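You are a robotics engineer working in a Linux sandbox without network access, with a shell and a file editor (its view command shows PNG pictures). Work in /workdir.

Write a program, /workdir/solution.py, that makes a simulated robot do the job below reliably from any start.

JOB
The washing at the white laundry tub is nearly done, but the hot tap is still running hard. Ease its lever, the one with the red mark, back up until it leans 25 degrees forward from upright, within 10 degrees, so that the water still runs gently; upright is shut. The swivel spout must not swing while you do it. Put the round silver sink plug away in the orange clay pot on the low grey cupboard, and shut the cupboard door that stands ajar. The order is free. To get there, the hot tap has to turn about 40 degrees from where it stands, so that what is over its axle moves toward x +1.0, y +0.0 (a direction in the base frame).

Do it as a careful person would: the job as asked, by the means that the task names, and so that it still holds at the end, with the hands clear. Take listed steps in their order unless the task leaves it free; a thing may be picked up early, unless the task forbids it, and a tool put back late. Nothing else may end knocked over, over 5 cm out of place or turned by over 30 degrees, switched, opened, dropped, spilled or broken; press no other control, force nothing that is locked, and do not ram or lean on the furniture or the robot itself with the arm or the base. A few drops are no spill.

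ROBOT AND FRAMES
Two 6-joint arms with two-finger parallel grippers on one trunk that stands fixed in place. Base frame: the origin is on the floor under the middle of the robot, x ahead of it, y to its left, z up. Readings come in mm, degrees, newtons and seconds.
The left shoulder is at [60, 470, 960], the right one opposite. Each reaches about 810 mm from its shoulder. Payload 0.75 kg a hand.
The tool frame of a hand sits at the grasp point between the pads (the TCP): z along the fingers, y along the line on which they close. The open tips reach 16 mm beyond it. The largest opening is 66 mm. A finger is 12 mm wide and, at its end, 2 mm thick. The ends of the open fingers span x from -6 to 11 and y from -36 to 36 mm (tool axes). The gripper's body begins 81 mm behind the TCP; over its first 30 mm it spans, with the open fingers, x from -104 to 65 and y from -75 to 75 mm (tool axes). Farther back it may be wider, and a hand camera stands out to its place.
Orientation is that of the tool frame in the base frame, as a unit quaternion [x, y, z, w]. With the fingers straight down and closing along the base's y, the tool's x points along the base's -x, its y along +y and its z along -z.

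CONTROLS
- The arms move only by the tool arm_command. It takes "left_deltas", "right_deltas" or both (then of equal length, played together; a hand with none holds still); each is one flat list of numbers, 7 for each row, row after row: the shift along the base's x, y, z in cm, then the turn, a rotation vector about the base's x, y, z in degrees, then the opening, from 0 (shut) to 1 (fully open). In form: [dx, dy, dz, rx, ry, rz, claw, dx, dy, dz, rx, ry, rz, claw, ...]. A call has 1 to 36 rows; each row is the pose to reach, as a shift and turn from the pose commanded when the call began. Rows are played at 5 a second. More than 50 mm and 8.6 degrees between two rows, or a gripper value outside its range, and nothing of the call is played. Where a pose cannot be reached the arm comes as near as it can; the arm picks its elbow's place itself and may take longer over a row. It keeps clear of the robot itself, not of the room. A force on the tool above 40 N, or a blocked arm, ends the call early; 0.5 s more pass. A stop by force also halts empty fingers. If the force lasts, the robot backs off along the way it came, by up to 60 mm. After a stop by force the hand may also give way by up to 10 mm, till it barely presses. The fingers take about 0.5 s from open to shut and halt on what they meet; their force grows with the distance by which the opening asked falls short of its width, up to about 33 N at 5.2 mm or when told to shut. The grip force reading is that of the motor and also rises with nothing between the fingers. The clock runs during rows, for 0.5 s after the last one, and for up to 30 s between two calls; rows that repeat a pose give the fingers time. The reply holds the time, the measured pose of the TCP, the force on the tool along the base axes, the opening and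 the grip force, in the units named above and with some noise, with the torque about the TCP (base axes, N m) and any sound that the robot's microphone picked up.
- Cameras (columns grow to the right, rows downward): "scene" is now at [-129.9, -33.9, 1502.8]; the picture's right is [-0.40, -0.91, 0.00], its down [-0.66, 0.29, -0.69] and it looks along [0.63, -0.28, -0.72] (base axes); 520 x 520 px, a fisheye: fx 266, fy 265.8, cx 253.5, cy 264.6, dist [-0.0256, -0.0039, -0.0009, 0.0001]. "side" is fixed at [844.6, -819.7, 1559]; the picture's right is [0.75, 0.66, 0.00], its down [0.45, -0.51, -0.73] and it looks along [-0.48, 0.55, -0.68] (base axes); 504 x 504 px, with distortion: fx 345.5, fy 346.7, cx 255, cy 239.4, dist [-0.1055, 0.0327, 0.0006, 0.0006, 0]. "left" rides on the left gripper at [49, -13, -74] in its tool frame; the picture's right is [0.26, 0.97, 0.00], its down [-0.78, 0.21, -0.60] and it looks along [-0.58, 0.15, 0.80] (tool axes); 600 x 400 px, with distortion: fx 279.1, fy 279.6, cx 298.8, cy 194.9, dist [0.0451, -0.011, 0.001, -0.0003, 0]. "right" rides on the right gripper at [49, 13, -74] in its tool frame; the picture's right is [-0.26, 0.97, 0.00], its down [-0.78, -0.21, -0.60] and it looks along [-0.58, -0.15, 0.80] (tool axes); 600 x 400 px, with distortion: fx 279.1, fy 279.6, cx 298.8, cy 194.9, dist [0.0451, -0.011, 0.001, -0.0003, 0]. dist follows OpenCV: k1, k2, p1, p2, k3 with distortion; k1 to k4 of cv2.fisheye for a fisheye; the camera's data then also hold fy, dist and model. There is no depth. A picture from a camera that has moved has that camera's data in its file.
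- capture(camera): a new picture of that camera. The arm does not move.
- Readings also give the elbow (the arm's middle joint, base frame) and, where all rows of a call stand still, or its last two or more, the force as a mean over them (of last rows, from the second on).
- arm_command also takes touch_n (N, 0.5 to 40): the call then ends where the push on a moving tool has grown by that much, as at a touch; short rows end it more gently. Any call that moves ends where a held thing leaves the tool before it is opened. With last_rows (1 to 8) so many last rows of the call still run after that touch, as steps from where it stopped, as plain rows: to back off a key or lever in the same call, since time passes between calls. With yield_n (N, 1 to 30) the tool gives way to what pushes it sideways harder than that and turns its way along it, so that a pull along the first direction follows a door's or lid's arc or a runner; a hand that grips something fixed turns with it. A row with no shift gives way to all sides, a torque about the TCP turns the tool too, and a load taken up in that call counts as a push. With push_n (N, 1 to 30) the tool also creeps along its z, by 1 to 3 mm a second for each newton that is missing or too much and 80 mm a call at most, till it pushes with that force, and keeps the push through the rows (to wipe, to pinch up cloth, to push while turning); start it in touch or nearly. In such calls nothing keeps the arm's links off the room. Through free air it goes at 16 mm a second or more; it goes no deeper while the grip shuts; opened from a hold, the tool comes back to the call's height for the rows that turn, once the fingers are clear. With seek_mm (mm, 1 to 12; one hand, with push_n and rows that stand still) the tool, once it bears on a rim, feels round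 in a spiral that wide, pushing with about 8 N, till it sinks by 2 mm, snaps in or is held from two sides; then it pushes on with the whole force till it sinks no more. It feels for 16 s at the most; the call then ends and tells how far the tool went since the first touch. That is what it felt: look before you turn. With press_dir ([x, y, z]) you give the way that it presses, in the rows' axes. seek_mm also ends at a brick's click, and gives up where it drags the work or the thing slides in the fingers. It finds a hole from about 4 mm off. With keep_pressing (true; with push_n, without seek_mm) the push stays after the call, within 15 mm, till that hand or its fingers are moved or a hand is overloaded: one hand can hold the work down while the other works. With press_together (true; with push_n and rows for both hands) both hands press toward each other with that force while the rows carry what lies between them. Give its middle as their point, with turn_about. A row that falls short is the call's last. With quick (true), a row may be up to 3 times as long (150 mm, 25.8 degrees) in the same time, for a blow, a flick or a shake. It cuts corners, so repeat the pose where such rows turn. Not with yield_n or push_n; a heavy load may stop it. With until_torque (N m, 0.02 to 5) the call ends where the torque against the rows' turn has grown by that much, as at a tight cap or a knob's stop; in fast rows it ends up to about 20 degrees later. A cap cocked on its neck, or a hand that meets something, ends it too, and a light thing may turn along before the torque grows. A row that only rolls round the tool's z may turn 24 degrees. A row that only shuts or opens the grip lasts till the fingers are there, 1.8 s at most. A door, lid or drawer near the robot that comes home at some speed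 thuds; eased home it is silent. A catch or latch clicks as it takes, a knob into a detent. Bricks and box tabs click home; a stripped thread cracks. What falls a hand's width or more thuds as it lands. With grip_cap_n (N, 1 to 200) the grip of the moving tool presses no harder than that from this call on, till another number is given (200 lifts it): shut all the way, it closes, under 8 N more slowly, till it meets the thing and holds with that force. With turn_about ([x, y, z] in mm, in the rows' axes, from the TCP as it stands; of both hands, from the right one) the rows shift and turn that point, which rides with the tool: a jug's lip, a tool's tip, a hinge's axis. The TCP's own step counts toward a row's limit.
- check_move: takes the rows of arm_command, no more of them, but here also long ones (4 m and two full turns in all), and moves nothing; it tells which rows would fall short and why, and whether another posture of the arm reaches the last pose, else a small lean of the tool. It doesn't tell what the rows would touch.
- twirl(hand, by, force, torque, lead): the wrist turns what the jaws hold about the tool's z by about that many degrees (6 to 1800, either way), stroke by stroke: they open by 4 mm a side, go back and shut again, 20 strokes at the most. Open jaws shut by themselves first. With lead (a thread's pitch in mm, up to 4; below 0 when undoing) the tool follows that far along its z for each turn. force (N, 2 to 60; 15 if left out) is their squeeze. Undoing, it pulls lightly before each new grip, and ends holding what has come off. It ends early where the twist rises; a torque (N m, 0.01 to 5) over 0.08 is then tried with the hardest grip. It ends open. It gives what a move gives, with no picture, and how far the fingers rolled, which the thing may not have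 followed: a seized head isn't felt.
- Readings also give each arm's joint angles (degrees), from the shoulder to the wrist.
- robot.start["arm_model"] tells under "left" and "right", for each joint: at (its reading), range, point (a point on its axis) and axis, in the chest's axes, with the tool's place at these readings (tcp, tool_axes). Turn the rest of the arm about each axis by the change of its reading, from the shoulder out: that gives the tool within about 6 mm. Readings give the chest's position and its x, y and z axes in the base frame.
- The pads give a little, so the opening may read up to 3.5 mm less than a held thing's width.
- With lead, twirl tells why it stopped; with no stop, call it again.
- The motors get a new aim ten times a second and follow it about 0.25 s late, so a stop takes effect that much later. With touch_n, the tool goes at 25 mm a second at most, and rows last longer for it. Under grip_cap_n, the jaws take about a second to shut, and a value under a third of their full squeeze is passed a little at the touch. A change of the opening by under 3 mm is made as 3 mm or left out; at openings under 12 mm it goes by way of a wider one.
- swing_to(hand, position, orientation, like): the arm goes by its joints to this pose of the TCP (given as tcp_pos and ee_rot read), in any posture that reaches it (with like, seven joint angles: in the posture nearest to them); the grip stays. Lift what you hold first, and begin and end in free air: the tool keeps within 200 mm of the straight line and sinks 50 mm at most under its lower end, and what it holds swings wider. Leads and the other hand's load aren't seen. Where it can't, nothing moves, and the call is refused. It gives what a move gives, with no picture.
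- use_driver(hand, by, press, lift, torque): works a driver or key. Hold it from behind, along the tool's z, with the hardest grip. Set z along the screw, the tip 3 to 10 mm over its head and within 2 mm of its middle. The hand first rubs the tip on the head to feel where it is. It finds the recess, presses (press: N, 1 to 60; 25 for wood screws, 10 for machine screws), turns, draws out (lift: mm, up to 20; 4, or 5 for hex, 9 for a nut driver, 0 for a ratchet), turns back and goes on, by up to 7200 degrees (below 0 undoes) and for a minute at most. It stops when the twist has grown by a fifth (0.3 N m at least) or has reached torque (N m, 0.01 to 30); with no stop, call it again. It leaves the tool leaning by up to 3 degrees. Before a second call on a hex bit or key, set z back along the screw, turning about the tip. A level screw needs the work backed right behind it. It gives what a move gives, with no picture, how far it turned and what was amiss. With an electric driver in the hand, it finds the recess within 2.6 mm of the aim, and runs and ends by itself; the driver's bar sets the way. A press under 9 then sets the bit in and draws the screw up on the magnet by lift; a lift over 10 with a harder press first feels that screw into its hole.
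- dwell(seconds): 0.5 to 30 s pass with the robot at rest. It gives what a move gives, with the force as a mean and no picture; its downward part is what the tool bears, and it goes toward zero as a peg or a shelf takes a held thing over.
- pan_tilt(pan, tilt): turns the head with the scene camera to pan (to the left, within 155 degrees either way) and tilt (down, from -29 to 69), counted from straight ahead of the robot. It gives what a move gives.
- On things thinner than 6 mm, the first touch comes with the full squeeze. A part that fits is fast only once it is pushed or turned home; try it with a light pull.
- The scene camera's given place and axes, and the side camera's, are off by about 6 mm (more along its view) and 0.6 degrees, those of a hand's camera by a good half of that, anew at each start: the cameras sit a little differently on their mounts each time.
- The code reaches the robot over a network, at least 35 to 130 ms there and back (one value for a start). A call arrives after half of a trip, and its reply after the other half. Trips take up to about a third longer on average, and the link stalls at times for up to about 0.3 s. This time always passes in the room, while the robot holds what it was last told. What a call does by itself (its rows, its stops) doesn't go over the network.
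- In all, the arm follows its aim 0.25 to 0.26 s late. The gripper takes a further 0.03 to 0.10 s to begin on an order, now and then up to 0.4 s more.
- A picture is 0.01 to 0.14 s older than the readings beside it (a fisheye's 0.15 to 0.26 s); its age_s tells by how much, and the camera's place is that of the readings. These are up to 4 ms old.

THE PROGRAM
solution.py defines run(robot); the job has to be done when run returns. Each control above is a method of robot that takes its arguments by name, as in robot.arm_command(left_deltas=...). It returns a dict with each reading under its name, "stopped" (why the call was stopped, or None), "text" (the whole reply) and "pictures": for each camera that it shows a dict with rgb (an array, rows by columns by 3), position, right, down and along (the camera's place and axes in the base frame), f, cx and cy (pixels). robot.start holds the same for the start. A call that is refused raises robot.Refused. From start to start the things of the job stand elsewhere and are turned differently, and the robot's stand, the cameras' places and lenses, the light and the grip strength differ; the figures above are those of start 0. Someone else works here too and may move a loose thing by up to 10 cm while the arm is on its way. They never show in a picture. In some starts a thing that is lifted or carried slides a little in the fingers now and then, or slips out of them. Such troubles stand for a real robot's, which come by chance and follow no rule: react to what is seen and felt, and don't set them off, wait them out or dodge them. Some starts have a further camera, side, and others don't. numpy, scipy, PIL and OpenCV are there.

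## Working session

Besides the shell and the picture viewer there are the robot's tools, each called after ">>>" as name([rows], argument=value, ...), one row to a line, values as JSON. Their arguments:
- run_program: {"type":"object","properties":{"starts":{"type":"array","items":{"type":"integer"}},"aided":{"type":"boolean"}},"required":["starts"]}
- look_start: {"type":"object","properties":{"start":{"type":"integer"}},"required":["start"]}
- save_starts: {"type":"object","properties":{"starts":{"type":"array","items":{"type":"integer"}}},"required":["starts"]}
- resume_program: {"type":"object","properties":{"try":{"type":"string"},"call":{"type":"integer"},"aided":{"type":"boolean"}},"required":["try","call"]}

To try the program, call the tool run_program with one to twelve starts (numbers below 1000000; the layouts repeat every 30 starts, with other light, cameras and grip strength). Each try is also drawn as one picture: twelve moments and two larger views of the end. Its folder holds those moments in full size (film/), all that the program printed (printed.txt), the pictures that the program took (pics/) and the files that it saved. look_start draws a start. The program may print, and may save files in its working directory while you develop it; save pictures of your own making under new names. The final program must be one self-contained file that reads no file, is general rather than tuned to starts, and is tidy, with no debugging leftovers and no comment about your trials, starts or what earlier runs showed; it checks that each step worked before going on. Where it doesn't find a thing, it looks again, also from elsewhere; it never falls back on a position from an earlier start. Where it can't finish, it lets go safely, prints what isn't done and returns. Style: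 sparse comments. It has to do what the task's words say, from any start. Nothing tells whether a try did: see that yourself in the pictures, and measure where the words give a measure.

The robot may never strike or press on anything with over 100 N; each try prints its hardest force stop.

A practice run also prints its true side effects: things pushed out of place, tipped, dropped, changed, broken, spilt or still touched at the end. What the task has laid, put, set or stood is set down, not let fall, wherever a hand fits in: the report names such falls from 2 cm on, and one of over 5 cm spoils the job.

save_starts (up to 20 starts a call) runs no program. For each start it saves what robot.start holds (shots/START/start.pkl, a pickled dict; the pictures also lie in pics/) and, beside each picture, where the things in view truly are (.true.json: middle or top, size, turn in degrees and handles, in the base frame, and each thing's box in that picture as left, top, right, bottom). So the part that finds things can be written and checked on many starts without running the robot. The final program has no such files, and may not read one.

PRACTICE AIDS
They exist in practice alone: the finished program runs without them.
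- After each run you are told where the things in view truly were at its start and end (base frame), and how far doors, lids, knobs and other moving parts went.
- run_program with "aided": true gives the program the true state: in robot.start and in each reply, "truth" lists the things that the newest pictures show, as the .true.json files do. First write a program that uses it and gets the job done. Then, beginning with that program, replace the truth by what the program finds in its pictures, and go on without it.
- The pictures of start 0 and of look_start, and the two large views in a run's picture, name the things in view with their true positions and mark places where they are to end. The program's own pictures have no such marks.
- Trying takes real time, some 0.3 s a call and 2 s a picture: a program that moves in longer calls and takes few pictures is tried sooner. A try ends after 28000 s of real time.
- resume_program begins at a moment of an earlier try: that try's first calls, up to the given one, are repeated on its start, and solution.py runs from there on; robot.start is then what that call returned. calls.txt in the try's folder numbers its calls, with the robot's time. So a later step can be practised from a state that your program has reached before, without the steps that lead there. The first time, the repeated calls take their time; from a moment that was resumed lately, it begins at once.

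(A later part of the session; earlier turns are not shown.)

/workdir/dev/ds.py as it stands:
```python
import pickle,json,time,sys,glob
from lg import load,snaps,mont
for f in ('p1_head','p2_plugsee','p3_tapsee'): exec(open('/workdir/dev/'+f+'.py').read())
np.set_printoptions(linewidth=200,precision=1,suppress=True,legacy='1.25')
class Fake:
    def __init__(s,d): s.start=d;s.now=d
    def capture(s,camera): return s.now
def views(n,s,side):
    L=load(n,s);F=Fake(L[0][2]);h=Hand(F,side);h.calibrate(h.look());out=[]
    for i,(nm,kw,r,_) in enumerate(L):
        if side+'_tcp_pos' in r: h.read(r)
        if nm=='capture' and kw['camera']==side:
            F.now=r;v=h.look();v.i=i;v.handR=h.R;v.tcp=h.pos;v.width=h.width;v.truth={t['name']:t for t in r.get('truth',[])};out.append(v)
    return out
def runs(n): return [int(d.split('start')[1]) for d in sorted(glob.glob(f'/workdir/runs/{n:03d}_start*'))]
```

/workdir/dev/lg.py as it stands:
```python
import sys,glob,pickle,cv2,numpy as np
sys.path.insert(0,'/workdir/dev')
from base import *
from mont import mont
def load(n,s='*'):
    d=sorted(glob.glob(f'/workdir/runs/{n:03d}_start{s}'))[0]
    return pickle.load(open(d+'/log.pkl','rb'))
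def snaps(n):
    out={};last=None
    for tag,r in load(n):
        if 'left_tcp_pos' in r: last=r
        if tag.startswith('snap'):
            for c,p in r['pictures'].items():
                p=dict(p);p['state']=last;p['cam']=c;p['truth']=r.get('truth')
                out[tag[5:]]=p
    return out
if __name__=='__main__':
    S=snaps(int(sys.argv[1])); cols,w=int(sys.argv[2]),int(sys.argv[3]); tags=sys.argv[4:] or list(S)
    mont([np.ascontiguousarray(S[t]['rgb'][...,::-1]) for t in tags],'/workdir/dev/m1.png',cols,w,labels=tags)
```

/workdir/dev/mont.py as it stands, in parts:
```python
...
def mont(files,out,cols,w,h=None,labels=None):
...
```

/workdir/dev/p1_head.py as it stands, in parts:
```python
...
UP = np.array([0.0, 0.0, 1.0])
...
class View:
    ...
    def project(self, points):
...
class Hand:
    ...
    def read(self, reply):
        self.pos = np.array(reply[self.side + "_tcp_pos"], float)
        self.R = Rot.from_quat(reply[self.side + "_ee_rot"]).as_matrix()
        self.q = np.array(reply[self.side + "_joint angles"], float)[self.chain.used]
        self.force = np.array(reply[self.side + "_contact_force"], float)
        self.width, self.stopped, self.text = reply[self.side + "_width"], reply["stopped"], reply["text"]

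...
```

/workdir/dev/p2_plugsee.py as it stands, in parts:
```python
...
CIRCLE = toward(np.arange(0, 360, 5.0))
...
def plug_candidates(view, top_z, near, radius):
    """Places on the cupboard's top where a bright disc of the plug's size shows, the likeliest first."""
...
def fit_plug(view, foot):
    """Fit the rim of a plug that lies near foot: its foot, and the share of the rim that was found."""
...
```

>>> run_program(starts=[1,11,14], aided=true)

```text
start 1: the program crashed; ended at 31 s after 20 calls; force stops 0; side effects: none; picture: runs/012_start1/film.png
truly, at the start (base frame, mm): hot tap middle [815.0, -466.0, 919.0], turned to 65.0 degrees (shut 0.0, open 85.0); plug middle [513.0, 110.0, 813.0], turned 87.0 degrees; clay pot middle [634.0, 10.0, 858.0], turned -180.0 degrees; right low cupboard door middle [391.0, -4.0, 441.0], turned to 25.0 degrees (shut 0.0, open 108.0); tap spout middle [756.0, -530.0, 1130.0], turned to 0.0 degrees (shut 0.0, open 60.0)
truly, at the end (base frame, mm): hot tap middle [815.0, -466.0, 919.0], turned to 65.0 degrees (shut 0.0, open 85.0); plug middle [513.0, 110.0, 813.0], turned 87.0 degrees; clay pot middle [634.0, 10.0, 858.0], turned -180.0 degrees; right low cupboard door middle [476.0, 11.0, 441.0], turned to 0.0 degrees (shut 0.0, open 108.0); tap spout middle [756.0, -530.0, 1130.0], turned to 0.0 degrees (shut 0.0, open 60.0)
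truly, parts that move: hot tap turns from 0 (shut) to 85 (open) degrees: 65 at the start, 65 to 65 on the way, 65 at the end; right low cupboard door turns from 0 (shut) to 108 (open) degrees: 25 at the start, 0 to 25 on the way, 0 at the end; tap spout turns from 0 (shut) to 60 (open) degrees: 0 at the start, 0 to 0 on the way, 0 at the end; left low cupboard door turns from 0 (shut) to 108 (open) degrees: 0 at the start, 0 to 0 on the way, 0 at the end
Traceback (most recent call last):
  File "solution.py", line 772, in run
    stow_plug(hand)
    ~~~~~~~~~^^^^^^
  File "solution.py", line 728, in stow_plug
    gripped = grip_plug(hand, plug, pot)
  File "solution.py", line 628, in grip_plug
    lead, R = choose_grip(hand, plug, pot)
              ~~~~~~~~~~~^^^^^^^^^^^^^^^^^
  File "solution.py", line 619, in choose_grip
    raise Failed("the plug is out of reach")
<run_path>.Failed: the plug is out of reach

start 11: the program ran to its end; ended at 72 s after 52 calls; force stops 0; side effects: none; picture: runs/012_start11/film.png
truly, at the start (base frame, mm): hot tap middle [815.0, -366.0, 919.0], turned to 65.0 degrees (shut 0.0, open 85.0); plug middle [520.0, 193.0, 813.0], turned 167.0 degrees; clay pot middle [570.0, 74.0, 858.0], turned -180.0 degrees; right low cupboard door middle [391.0, 96.0, 441.0], turned to 25.0 degrees (shut 0.0, open 108.0); tap spout middle [756.0, -430.0, 1130.0], turned to 0.0 degrees (shut 0.0, open 60.0); sponge middle [570.0, -36.0, 816.0]
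truly, at the end (base frame, mm): hot tap middle [815.0, -366.0, 919.0], turned to 65.0 degrees (shut 0.0, open 85.0); plug middle [569.0, 74.0, 821.0], turned 160.0 degrees; clay pot middle [569.0, 74.0, 858.0], turned -179.0 degrees; right low cupboard door middle [476.0, 111.0, 441.0], turned to 0.0 degrees (shut 0.0, open 108.0); tap spout middle [756.0, -430.0, 1130.0], turned to 0.0 degrees (shut 0.0, open 60.0); sponge middle [570.0, -36.0, 816.0]; scrubbing brush middle [753.0, 184.0, 842.0], turned -180.0 degrees
truly, parts that move: hot tap turns from 0 (shut) to 85 (open) degrees: 65 at the start, 65 to 65 on the way, 65 at the end; right low cupboard door turns from 0 (shut) to 108 (open) degrees: 25 at the start, 0 to 25 on the way, 0 at the end; tap spout turns from 0 (shut) to 60 (open) degrees: 0 at the start, 0 to 0 on the way, 0 at the end

start 14: the program ran to its end; ended at 141 s after 99 calls; force stops 0; side effects: none; picture: runs/012_start14/film.png
truly, at the start (base frame, mm): hot tap middle [815.0, -417.0, 919.0], turned to 65.0 degrees (shut 0.0, open 85.0); plug middle [602.0, 172.0, 813.0], turned -88.0 degrees; clay pot middle [618.0, 60.0, 858.0], turned 180.0 degrees; right low cupboard door middle [391.0, 46.0, 441.0], turned to 25.0 degrees (shut 0.0, open 108.0); tap spout middle [756.0, -480.0, 1130.0], turned to 0.0 degrees (shut 0.0, open 60.0)
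truly, at the end (base frame, mm): hot tap middle [815.0, -417.0, 919.0], turned to 65.0 degrees (shut 0.0, open 85.0); plug middle [616.0, 60.0, 821.0], turned -100.0 degrees; clay pot middle [616.0, 60.0, 858.0], turned -179.0 degrees; right low cupboard door middle [476.0, 61.0, 441.0], turned to -0.0 degrees (shut 0.0, open 108.0); tap spout middle [756.0, -480.0, 1130.0], turned to 0.0 degrees (shut 0.0, open 60.0); sponge middle [618.0, -50.0, 816.0]; scrubbing brush middle [801.0, 170.0, 842.0], turned 180.0 degrees; microfibre cloth middle [679.0, 429.0, 803.0], its own corners [[849.0, 594.0, 803.0], [525.0, 596.0, 804.0], [517.0, 273.0, 803.0], [840.0, 271.0, 805.0]], 100% lying open
truly, parts that move: hot tap turns from 0 (shut) to 85 (open) degrees: 65 at the start, 65 to 65 on the way, 65 at the end; right low cupboard door turns from 0 (shut) to 108 (open) degrees: 25 at the start, -0 to 25 on the way, -0 at the end; tap spout turns from 0 (shut) to 60 (open) degrees: 0 at the start, 0 to 0 on the way, 0 at the end; left low cupboard door turns from 0 (shut) to 108 (open) degrees: 0 at the start, 0 to 0 on the way, 0 at the end
```

```bash
cd /workdir/dev; for s in 1 11; do cut -d'|' -f1 ../runs/012_start$s/notes.txt | cut -c1-200; echo; done
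```

```text
1 cal True [ 1.3 -3.1 -1.7] 
3 front (([[497.9, -7.2, 804.3], [478.4, 272.1, 804.3]]), ([1. , 0.1, 0. ])) 18.10599 
3 strip (([[392.3, 16.5, 804.3], [300.1, 182.6, 804.3]]), ([0.9, 0.5, 0. ])) 12.349998 
3 survey the door that stands ajar [644.1 53.1 804.3] {'hinge': ([ 494.1, -167.2, 804.3]), 'yaw': 4.789767944383929, 'sense': 1, 'angle': 24.210232055616075} 
6 near strip (([[ 461.1, -128.3, 804.3], [ 344.7, 81.6, 804.3]]), ([0.9, 0.5, 0. ])) [-10. -10.] 
10 push 19.4 [356.7 96.4 779.1] [ 53.6 34.2 97.4 -7.9 38.6 -146.4] [ 8.2 -12.7 -7.2] None False 
11 push 14.5 [377.6 106.2 780.2] [ 52. 33.5 99.5 -13.7 33.8 -140.7] [ 7.4 -12.8 -7.1] None False 
12 push 9.7 [401.3 113.4 779.7] [ 50.2 33.9 100.3 -20.2 29.5 -134.3] [ 0.3 -2.3 6.6] None False 
13 push 4.8 [423.9 119.5 776.3] [ 48.9 35. 100.7 -30.3 25.5 -123.9] [ 0.4 -1.5 5.8] None True 
18 front (([[504.8, -9.4, 802.3], [480.4, 269.6, 802.3]]), ([1. , 0.1, 0. ])) 16.16716 
18 strip (([[480. , 5.5, 802.3], [462.2, 174.6, 802.3]]), ([1. , 0.1, 0. ])) 10.910135 
18 survey the door [645.9 53.2 802.3] {'hinge': ([ 485.3, -172.1, 804.3]), 'yaw': 4.789767944383929, 'sense': 1, 'angle': 1.0771397129432903} 
20 survey the plug [646.5 53.4 801.9] [913.5 156.3 777.6] 

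1 cal True [ 1. 1.5 -4.8] 
3 front (([[481.7, -18.3, 793.2], [462.9, 251. , 793.2]]), ([1. , 0.1, 0. ])) 17.458094 
3 strip (([[417.1, -0.9, 793.2], [294.6, 262. , 793.2]]), ([0.9, 0.4, 0. ])) 18.847147 
3 survey the door that stands ajar [563.9 67.6 793.2] {'hinge': ([ 463.6, -100.6, 793.2]), 'yaw': 3.4127995864092107, 'sense': 1, 'angle': 21.587200413590793} 
6 near strip (([[453.6, -53. , 793.2], [344. , 171.7, 793.2]]), ([0.9, 0.4, 0. ])) [11.1 6.7] 
10 push 17.3 [359.3 176.2 769.2] [ 47.3 27.6 114. -13.2 27.3 -140.4] [-6.7 5.2 5.8] None False 
11 push 13.0 [377.7 184.9 767.9] [ 45.6 27.8 115. -20.8 23.4 -132.7] [ 1.2 -3.7 5.8] None False 
12 push 8.6 [398.7 190.2 766.4] [ 44.4 28.9 114.8 -31.7 20.6 -120.9] [-6.9 6.4 5.8] None False 
13 push 4.3 [419.4 192.7 766.6] [ 43.3 30.1 114.2 -45.9 18.4 -106.7] [-4.7 2.6 5.4] None True 
18 front (([[481. , -12.7, 794.4], [481. , 257.3, 794.4]]), ([1., 0., 0.])) 17.543327 
18 strip (([[460.2, -4.5, 794.4], [455.8, 245.5, 794.4]]), ([1., 0., 0.])) 16.243227 
18 survey the door [563. 67.3 794.4] {'hinge': ([471.7, -96.8, 793.2]), 'yaw': 3.4127995864092107, 'sense': 1, 'angle': 0.7747108874308303} 
20 survey the plug [563.7 67.4 793.5] [529.7 193.4 767.2] 
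20 grip choice (24.4, 12, 60) 
22 approach 110 [447.4 222.5 771.8] [573.8 61.9 771.8] 120 [523.3 193.9 951.4] [ 33.5 20.2 88.5 -10.9 43.2 -159. ] [ 2. -1.5 5.8] 
22 grip choice (24.4, 12, 60) 
24 approach 110 [521.1 190.5 797.8] [572.7 72.3 797.8] 43 [443.8 225.3 944.1] [ 35.9 6.7 109. -12.6 38. -156.3] [12. -9. -0.3] 
25 grip choice (24.4, 12, 60) 
27 approach 110 [519.8 189.4 798. ] [571.5 70.8 798. ] 42 [512.3 193.1 977.4] [ 34.3 17.2 87.8 -10.3 47. -159.7] [-13.1 8.4 -3.9] 
29 approach 50 [520.1 190.4 797.9] [572.1 72.2 797.9] 42 [516.8 190.9 937.5] [ 34.3 20.2 91.5 -12. 39.8 -157.7] [ 2.5 -0.9 6.1] 
31 approach 18 [520.7 191.9 798.7] [572.4 76.5 798.7] 40 [516.4 191.4 874.7] [ 34.2 25.4 96.4 -15.4 29.8 -153.9] [ 2.4 -2. 5.4] 
33 approach 0 [521. 192.6 798.6] None 40 [516.4 193.9 843.2] [ 33.9 28.5 98. -17.2 25.4 -151.6] [ 2.2 -1.8 5.9] 
35 approach 0 [520.9 193.2 799. ] None 41 [516. 194.4 825.8] [ 33.9 30.5 98.7 -19.1 22.9 -149.4] [ 3.3 -2.1 5.8] 
37 gripped 19.2 
38 carry [520.9 193.2 932. ] [-1.3 1.2 -1.3] 19.2 [ 33.6 18.1 90.4 -10. 42.9 -160. ] [ 0.2 1.1 -8.1] None 
39 carry [572.4 76.5 932. ] [ 0.6 -1.2 -2. ] 19.2 [ 39.4 49. 35.5 -6. 72.3 -165.8] [-23.3 19.2 -6.1] None 
40 pot [569. 72. 799.] (0.5467094306690549, 221.5318727548817) 
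42 carry [569. 72. 902.] [ 0.4 0.4 -1. ] 19.2 [ 39.9 47.9 43.1 -6.4 65.7 -164.3] [ 11.6 -11. -3.3] None 
43 pot [569.3 72.8 799. ] (1.5179468681410846, 152.12342136980828) 
45 carry [569.3 72.8 865. ] [-1. 0.2 -0.5] 19.2 [ 39.8 48.8 48.3 -6.6 60.1 -163.4] [-21.9 17.1 -3.3] None 
46 pot [569.6 72.8 799. ] (0.9728159421692131, 121.61850500322721) 
52 check [567.8 71.8 799. ] 0.7250178635634997 True 
```

```bash
cd /workdir/dev; grep -v -E "front|strip|push" ../runs/012_start14/notes.txt | sed 's/tap=65.0//; s/door=[-0-9.]*//' | cut -c1-230
```

```text
1 cal True [-4.4 1.7 4.3] |   plug=[602. 172. 813.]  pot=[618.  60. 858.]
3 survey the door that stands ajar [615.5 72.9 783.3] {'hinge': ([ 460.2, -109.9, 783.3]), 'yaw': -1.9562563562065556, 'sense': 1, 'angle': 26.95625635620656} |   plug=[602. 172. 813.]  pot=[618.  60. 858.]
18 survey the door [616.2 73.1 782.1] {'hinge': ([ 480.8, -100.2, 783.3]), 'yaw': -1.9562563562065556, 'sense': 1, 'angle': 1.634438022998198} |   plug=[602. 172. 813.]  pot=[618.  60. 858.]
20 survey the plug [616. 73.1 782.2] [616. 194. 767.1] |   plug=[602. 172. 813.]  pot=[618.  60. 858.]
20 grip choice (24.4, -12, 60) |   plug=[602. 172. 813.]  pot=[618.  60. 858.]
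22 plug lost 110 |   plug=[602. 172. 813.]  pot=[618.  60. 858.]
27 survey the plug [616.6 72.8 782.5] [615.2 192.4 770.5] |   plug=[602. 172. 813.]  pot=[618.  60. 858.]
27 grip choice (24.4, -12, 60) |   plug=[602. 172. 813.]  pot=[618.  60. 858.]
29 approach 110 [597.9 177.5 795.3] [617.6 64. 795.3] 32 [609.2 195.2 953.9] [ 24.3 35.3 62.7 8.7 53.6 161.9] [ 1.9 -1. 6.8] |   plug=[602. 172. 813.]  pot=[618.  60. 858.]
31 approach 50 [599.1 178.5 794.4] [619.5 64. 794.4] 34 [593.6 180.6 929.3] [ 26.5 34.5 69. 8.3 47.9 163.5] [ 21.9 -11.5 -0.9] |   plug=[602. 172. 813.]  pot=[618.  60. 858.]
33 approach 18 [601.9 178.8 795.1] [620.9 68.9 795.1] 29 [596.1 181.4 876.2] [ 26.3 37.8 74.4 9.8 38.1 161.8] [ 2.2 -2.6 5.7] |   plug=[602. 172. 813.]  pot=[618.  60. 858.]
35 approach 0 [603.7 178.7 795.8] [669.5 198.4 795.8] -4 [598.1 183.3 838.4] [ 26. 41.5 75. 11. 34.5 160. ] [-0.6 -0.1 5. ] |   plug=[602. 172. 813.]  pot=[618.  60. 858.]
36 grip choice (-0.2908791014780756, 40, 52) |   plug=[602. 172. 813.]  pot=[618.  60. 858.]
38 approach 110 [598.6 185.3 793. ] [618.4 73.7 793. ] -4 [597. 179.2 974.6] [ 37.1 36.8 59.1 -31.5 62. -121.1] [-11.8 9.5 0.1] |   plug=[602. 172. 813.]  pot=[618.  60. 858.]
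38 grip choice (24.4, -12, 60) |   plug=[602. 172. 813.]  pot=[618.  60. 858.]
40 approach 110 [598. 177.8 796. ] [618.7 62.4 796. ] 34 [593.6 187.8 950.1] [ 25.5 34.5 64.1 8.5 55.5 162.2] [ 8.5 -5.3 -4.7] |   plug=[602. 172. 813.]  pot=[618.  60. 858.]
42 approach 50 [598.6 178.6 794.1] [620.1 66. 794.1] 32 [593.2 180.8 933.5] [ 26.3 34.2 68.9 9. 48.2 162. ] [ 22.7 -10.1 -0.4] |   plug=[602. 172. 813.]  pot=[618.  60. 858.]
44 approach 18 [601.8 178. 795.3] [620.5 64.5 795.3] 32 [595.2 181.5 876.2] [ 25.9 37.8 74.1 11.7 38.9 158.8] [ 2.7 -2.2 5.5] |   plug=[602. 172. 813.]  pot=[618.  60. 858.]
46 approach 0 [603.6 178.4 795.9] None 32 [597.4 179.6 840.9] [ 26.1 41.4 74.8 12.3 34.8 158.1] [ 3.4 -0.9 5.6] |   plug=[602. 172. 813.]  pot=[618.  60. 858.]
48 approach 0 [604.2 178.3 796.1] [673.1 189.9 796.1] -4 [601.4 182.3 824. ] [ 25.8 43.5 74.3 12.5 33.3 157. ] [-7.5 3.5 5. ] |   plug=[602. 172. 813.]  pot=[618.  60. 858.]
49 grip choice (0.4179571779131961, 25, 52) |   plug=[602. 172. 813.]  pot=[618.  60. 858.]
51 approach 110 [599.4 184.7 792.3] [617.3 74.2 792.3] 3 [598.8 180. 957.8] [ 34.2 33.7 67.2 -24.1 50.5 -138.1] [ 17.5 -10.9 2. ] |   plug=[602. 172. 813.]  pot=[618.  60. 858.]
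56 survey the plug [614.9 73. 783.7] [612. 191.1 773.4] |   plug=[602. 172. 813.]  pot=[618.  60. 858.]
56 grip choice (24.4, -12, 60) |   plug=[602. 172. 813.]  pot=[618.  60. 858.]
58 approach 110 [597.8 177.7 796.4] [618.3 63. 796.4] 34 [605.9 193.9 956.8] [ 24.5 34.6 63.5 8.8 53.6 161.6] [ 2.5 -0.9 6.2] |   plug=[602. 172. 813.]  pot=[618.  60. 858.]
60 approach 50 [599.3 178.5 794.8] [619.8 63.5 794.8] 34 [593.2 180.6 929.1] [ 26.4 34.4 69.3 8.6 47.6 163.2] [ 20.5 -10.3 -0.4] |   plug=[602. 172. 813.]  pot=[618.  60. 858.]
62 approach 18 [602.1 178.7 795.3] [620.8 68.3 795.3] 29 [594.9 182.1 874.5] [ 26.2 38. 74. 10.1 39. 161.6] [ 3. -1.7 5.7] |   plug=[602. 172. 813.]  pot=[618.  60. 858.]
64 approach 0 [603.6 178.5 795.9] None 29 [598.9 182.1 841.2] [ 26. 41.5 74.4 11.1 35.2 160.2] [ 2.6 -1. 4.8] |   plug=[602. 172. 813.]  pot=[618.  60. 858.]
66 approach 0 [604.5 178.6 795.9] [669.7 200.8 795.9] -4 [599.2 180.9 823.3] [ 26.2 43.3 74.8 11.4 32.8 159.3] [2.1 0. 4.7] |   plug=[602. 172. 813.]  pot=[618.  60. 858.]
67 grip choice (-0.289482523417004, 40, 52) |   plug=[602. 172. 813.]  pot=[618.  60. 858.]
69 approach 110 [598.5 185.2 793.6] [618. 71.9 793.6] -4 [597.7 178.9 974.1] [ 37.1 37. 58.8 -31.5 62. -121.2] [-17.5 14.4 -4.1] |   plug=[602. 172. 813.]  pot=[618.  60. 858.]
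69 grip choice (24.4, -12, 60) |   plug=[602. 172. 813.]  pot=[618.  60. 858.]
71 approach 110 [597.8 177.8 795.4] [618.5 63.5 795.4] 33 [593.8 188. 950.9] [ 25.5 34.6 64. 8.7 55.6 162.2] [15.4 -8.6 -2. ] |   plug=[602. 172. 813.]  pot=[618.  60. 858.]
73 approach 50 [599.2 178.3 794.7] [620. 63.4 794.7] 34 [593.2 180.4 933.8] [ 26.3 34.1 69. 9. 48.1 162. ] [21.4 -9.5 1.2] |   plug=[602. 172. 813.]  pot=[618.  60. 858.]
75 approach 18 [601.8 178.6 795.4] [620.6 68.5 795.4] 29 [595.8 181.3 875.4] [ 26. 38. 73.8 11. 39. 159.3] [ 2.2 -2. 5.9] |   plug=[602. 172. 813.]  pot=[618.  60. 858.]
77 approach 0 [603.5 178.4 795.8] None 29 [598. 181.9 841.6] [ 25.9 41.3 74.9 12.4 34.9 157.5] [ 2.1 -1.3 5.2] |   plug=[602. 172. 813.]  pot=[618.  60. 858.]
79 approach 0 [604.4 178.1 796. ] None 28 [599.9 182. 822.8] [ 25.7 43.5 74.5 13.2 33.4 156.5] [-14.3 5.9 4.2] |   plug=[602. 172. 813.]  pot=[618.  60. 858.]
81 gripped 19.6 |   plug=[602. 171. 814.]  pot=[618.  60. 858.]
82 carry [604.4 178.3 929. ] [-1.3 1.2 -4.6] 19.6 [ 25.8 34.7 64.2 8.8 53. 162.2] [ 0.5 -0.4 -8.4] None |   plug=[601. 174. 943.]  pot=[618.  60. 858.]
84 carry [620.6 68.5 929. ] [ 0.4 -0.6 0.6] 19.6 [ 33. 51.6 34.7 10.1 59.3 162.8] [-22. 14.4 -3.5] None |   plug=[617.  61. 948.]/6  pot=[618.  60. 858.]
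85 pot [619.6 66.3 796. ] (-1.1846374611682073, 199.53726365440232) |   plug=[617.  61. 948.]/6  pot=[618.  60. 858.]
88 carry [619.6 66.3 899. ] [ 1.4 1.7 -1.9] 19.6 [ 33. 51.3 41.7 11.1 52.5 161. ] [-5.3 2.4 -7.9] None |   plug=[618.  61. 916.]/7  pot=[618.  60. 858.]
89 pot [617.9 65.8 796. ] (-2.91008683964977, 145.04628899579814) |   plug=[618.  61. 916.]/7  pot=[618.  60. 858.]
91 carry [617.9 65.8 872. ] [-0.2 -1.5 2.5] 19.6 [ 33.5 51.2 46.3 11.5 47.4 160.8] [-20.7 12.6 -0.5] None |   plug=[614.  57. 893.]/7  pot=[618.  60. 858.]
92 pot [620.7 66.8 796. ] (-0.8348300859467774, 129.09655697073237) |   plug=[614.  57. 893.]/7  pot=[618.  60. 858.]
99 check [617.1 70.3 796. ] 0.6992626844598443 True |   plug=[616.  60. 821.]  pot=[616.  60. 858.]
```

```bash
cd /workdir/dev; cat > e1.py <<'E'
exec(open('ds.py').read())
ims=[]
for s,i,pot,near,rad in ((1,20,[646.5,53.4,801.9],None,380),(11,22,[0,0,767.2],[529.7,193.4,767.2],150),(14,22,[0,0,767.1],[616,194,767.1],150),(14,35,[0,0,795.],[602,178,795],150),(14,51,[0,0,796.],[602,178,796],150),(11,46,[0,0,796.],[602,178,796],150)):
    v=[v for v in views(12,s,'left') if v.i==i][0]
    near=np.array(near or pot)
    im=np.ascontiguousarray(v.rgb.astype(np.uint8)[...,::-1])
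    for g in plug_candidates(v,pot[2],near,rad):
        f,sh=fit_plug(v,g);print(s,i,g,f,round(sh,2))
        for u in v.project(f+UP*4+CIRCLE[::4]*34): cv2.circle(im,tuple(u.round().astype(int)),1,(0,0,255),-1)
    ims.append(im)
mont(ims,'m1.png',3,600)
E
python3 e1.py
```

```text
1 20 [516.5 145.4 801.9] [530.8 147.6 783. ] 0.82
1 20 [868.5 149.4 801.9] [910.1 155.5 779.1] 0.88
1 20 [864.5 357.4 801.9] [957.3 394.5 749.4] 0.69
1 20 [870.5 129.4 801.9] [934.5 133.6 764.9] 0.76
11 22 [517.7 191.4 767.2] [519.9 190.2 799.8] 0.94
11 22 [517.7 111.4 767.2] [520.1 120.3 791.6] 0.29
11 22 [631.7 297.4 767.2] [ 533.9  169.2 1040.2] 0.0
11 22 [445.7 221.4 767.2] [448.7 221.9 775.3] 0.46
14 22 [596.  176.  767.1] [ 615.6  236.3 1027.2] 0.0
14 22 [604.  252.  767.1] [ 612.3  170.  1027.2] 0.0
14 22 [748.  248.  767.1] [ 628.9  169.6 1027.2] 0.0
14 22 [532.  258.  767.1] [ 620.8  168.8 1027.2] 0.0
14 35 [604. 180. 795.] [603.7 178.6 795.8] 0.9
14 35 [554. 244. 795.] [554. 244. 795.] 0.0
14 35 [550.  78. 795.] [550.  78. 795.] 0.0
14 51 [598. 186. 796.] [599.4 184.7 792.3] 0.89
14 51 [700. 244. 796.] [700. 244. 796.] 0.0
14 51 [728.  82. 796.] [ 617.   216.4 1035.7] 0.0
14 51 [468.  80. 796.] [482.2  88.5 813.3] 0.28
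11 46 [580.  68. 796.] [577.   65.5 805.7] 0.35
11 46 [570.  40. 796.] [575.5  44.2 758.8] 0.4
11 46 [648.  38. 796.] [648.  38. 796.] 0.0
11 46 [538.  68. 796.] [541.6  73.2 784.5] 0.25
```

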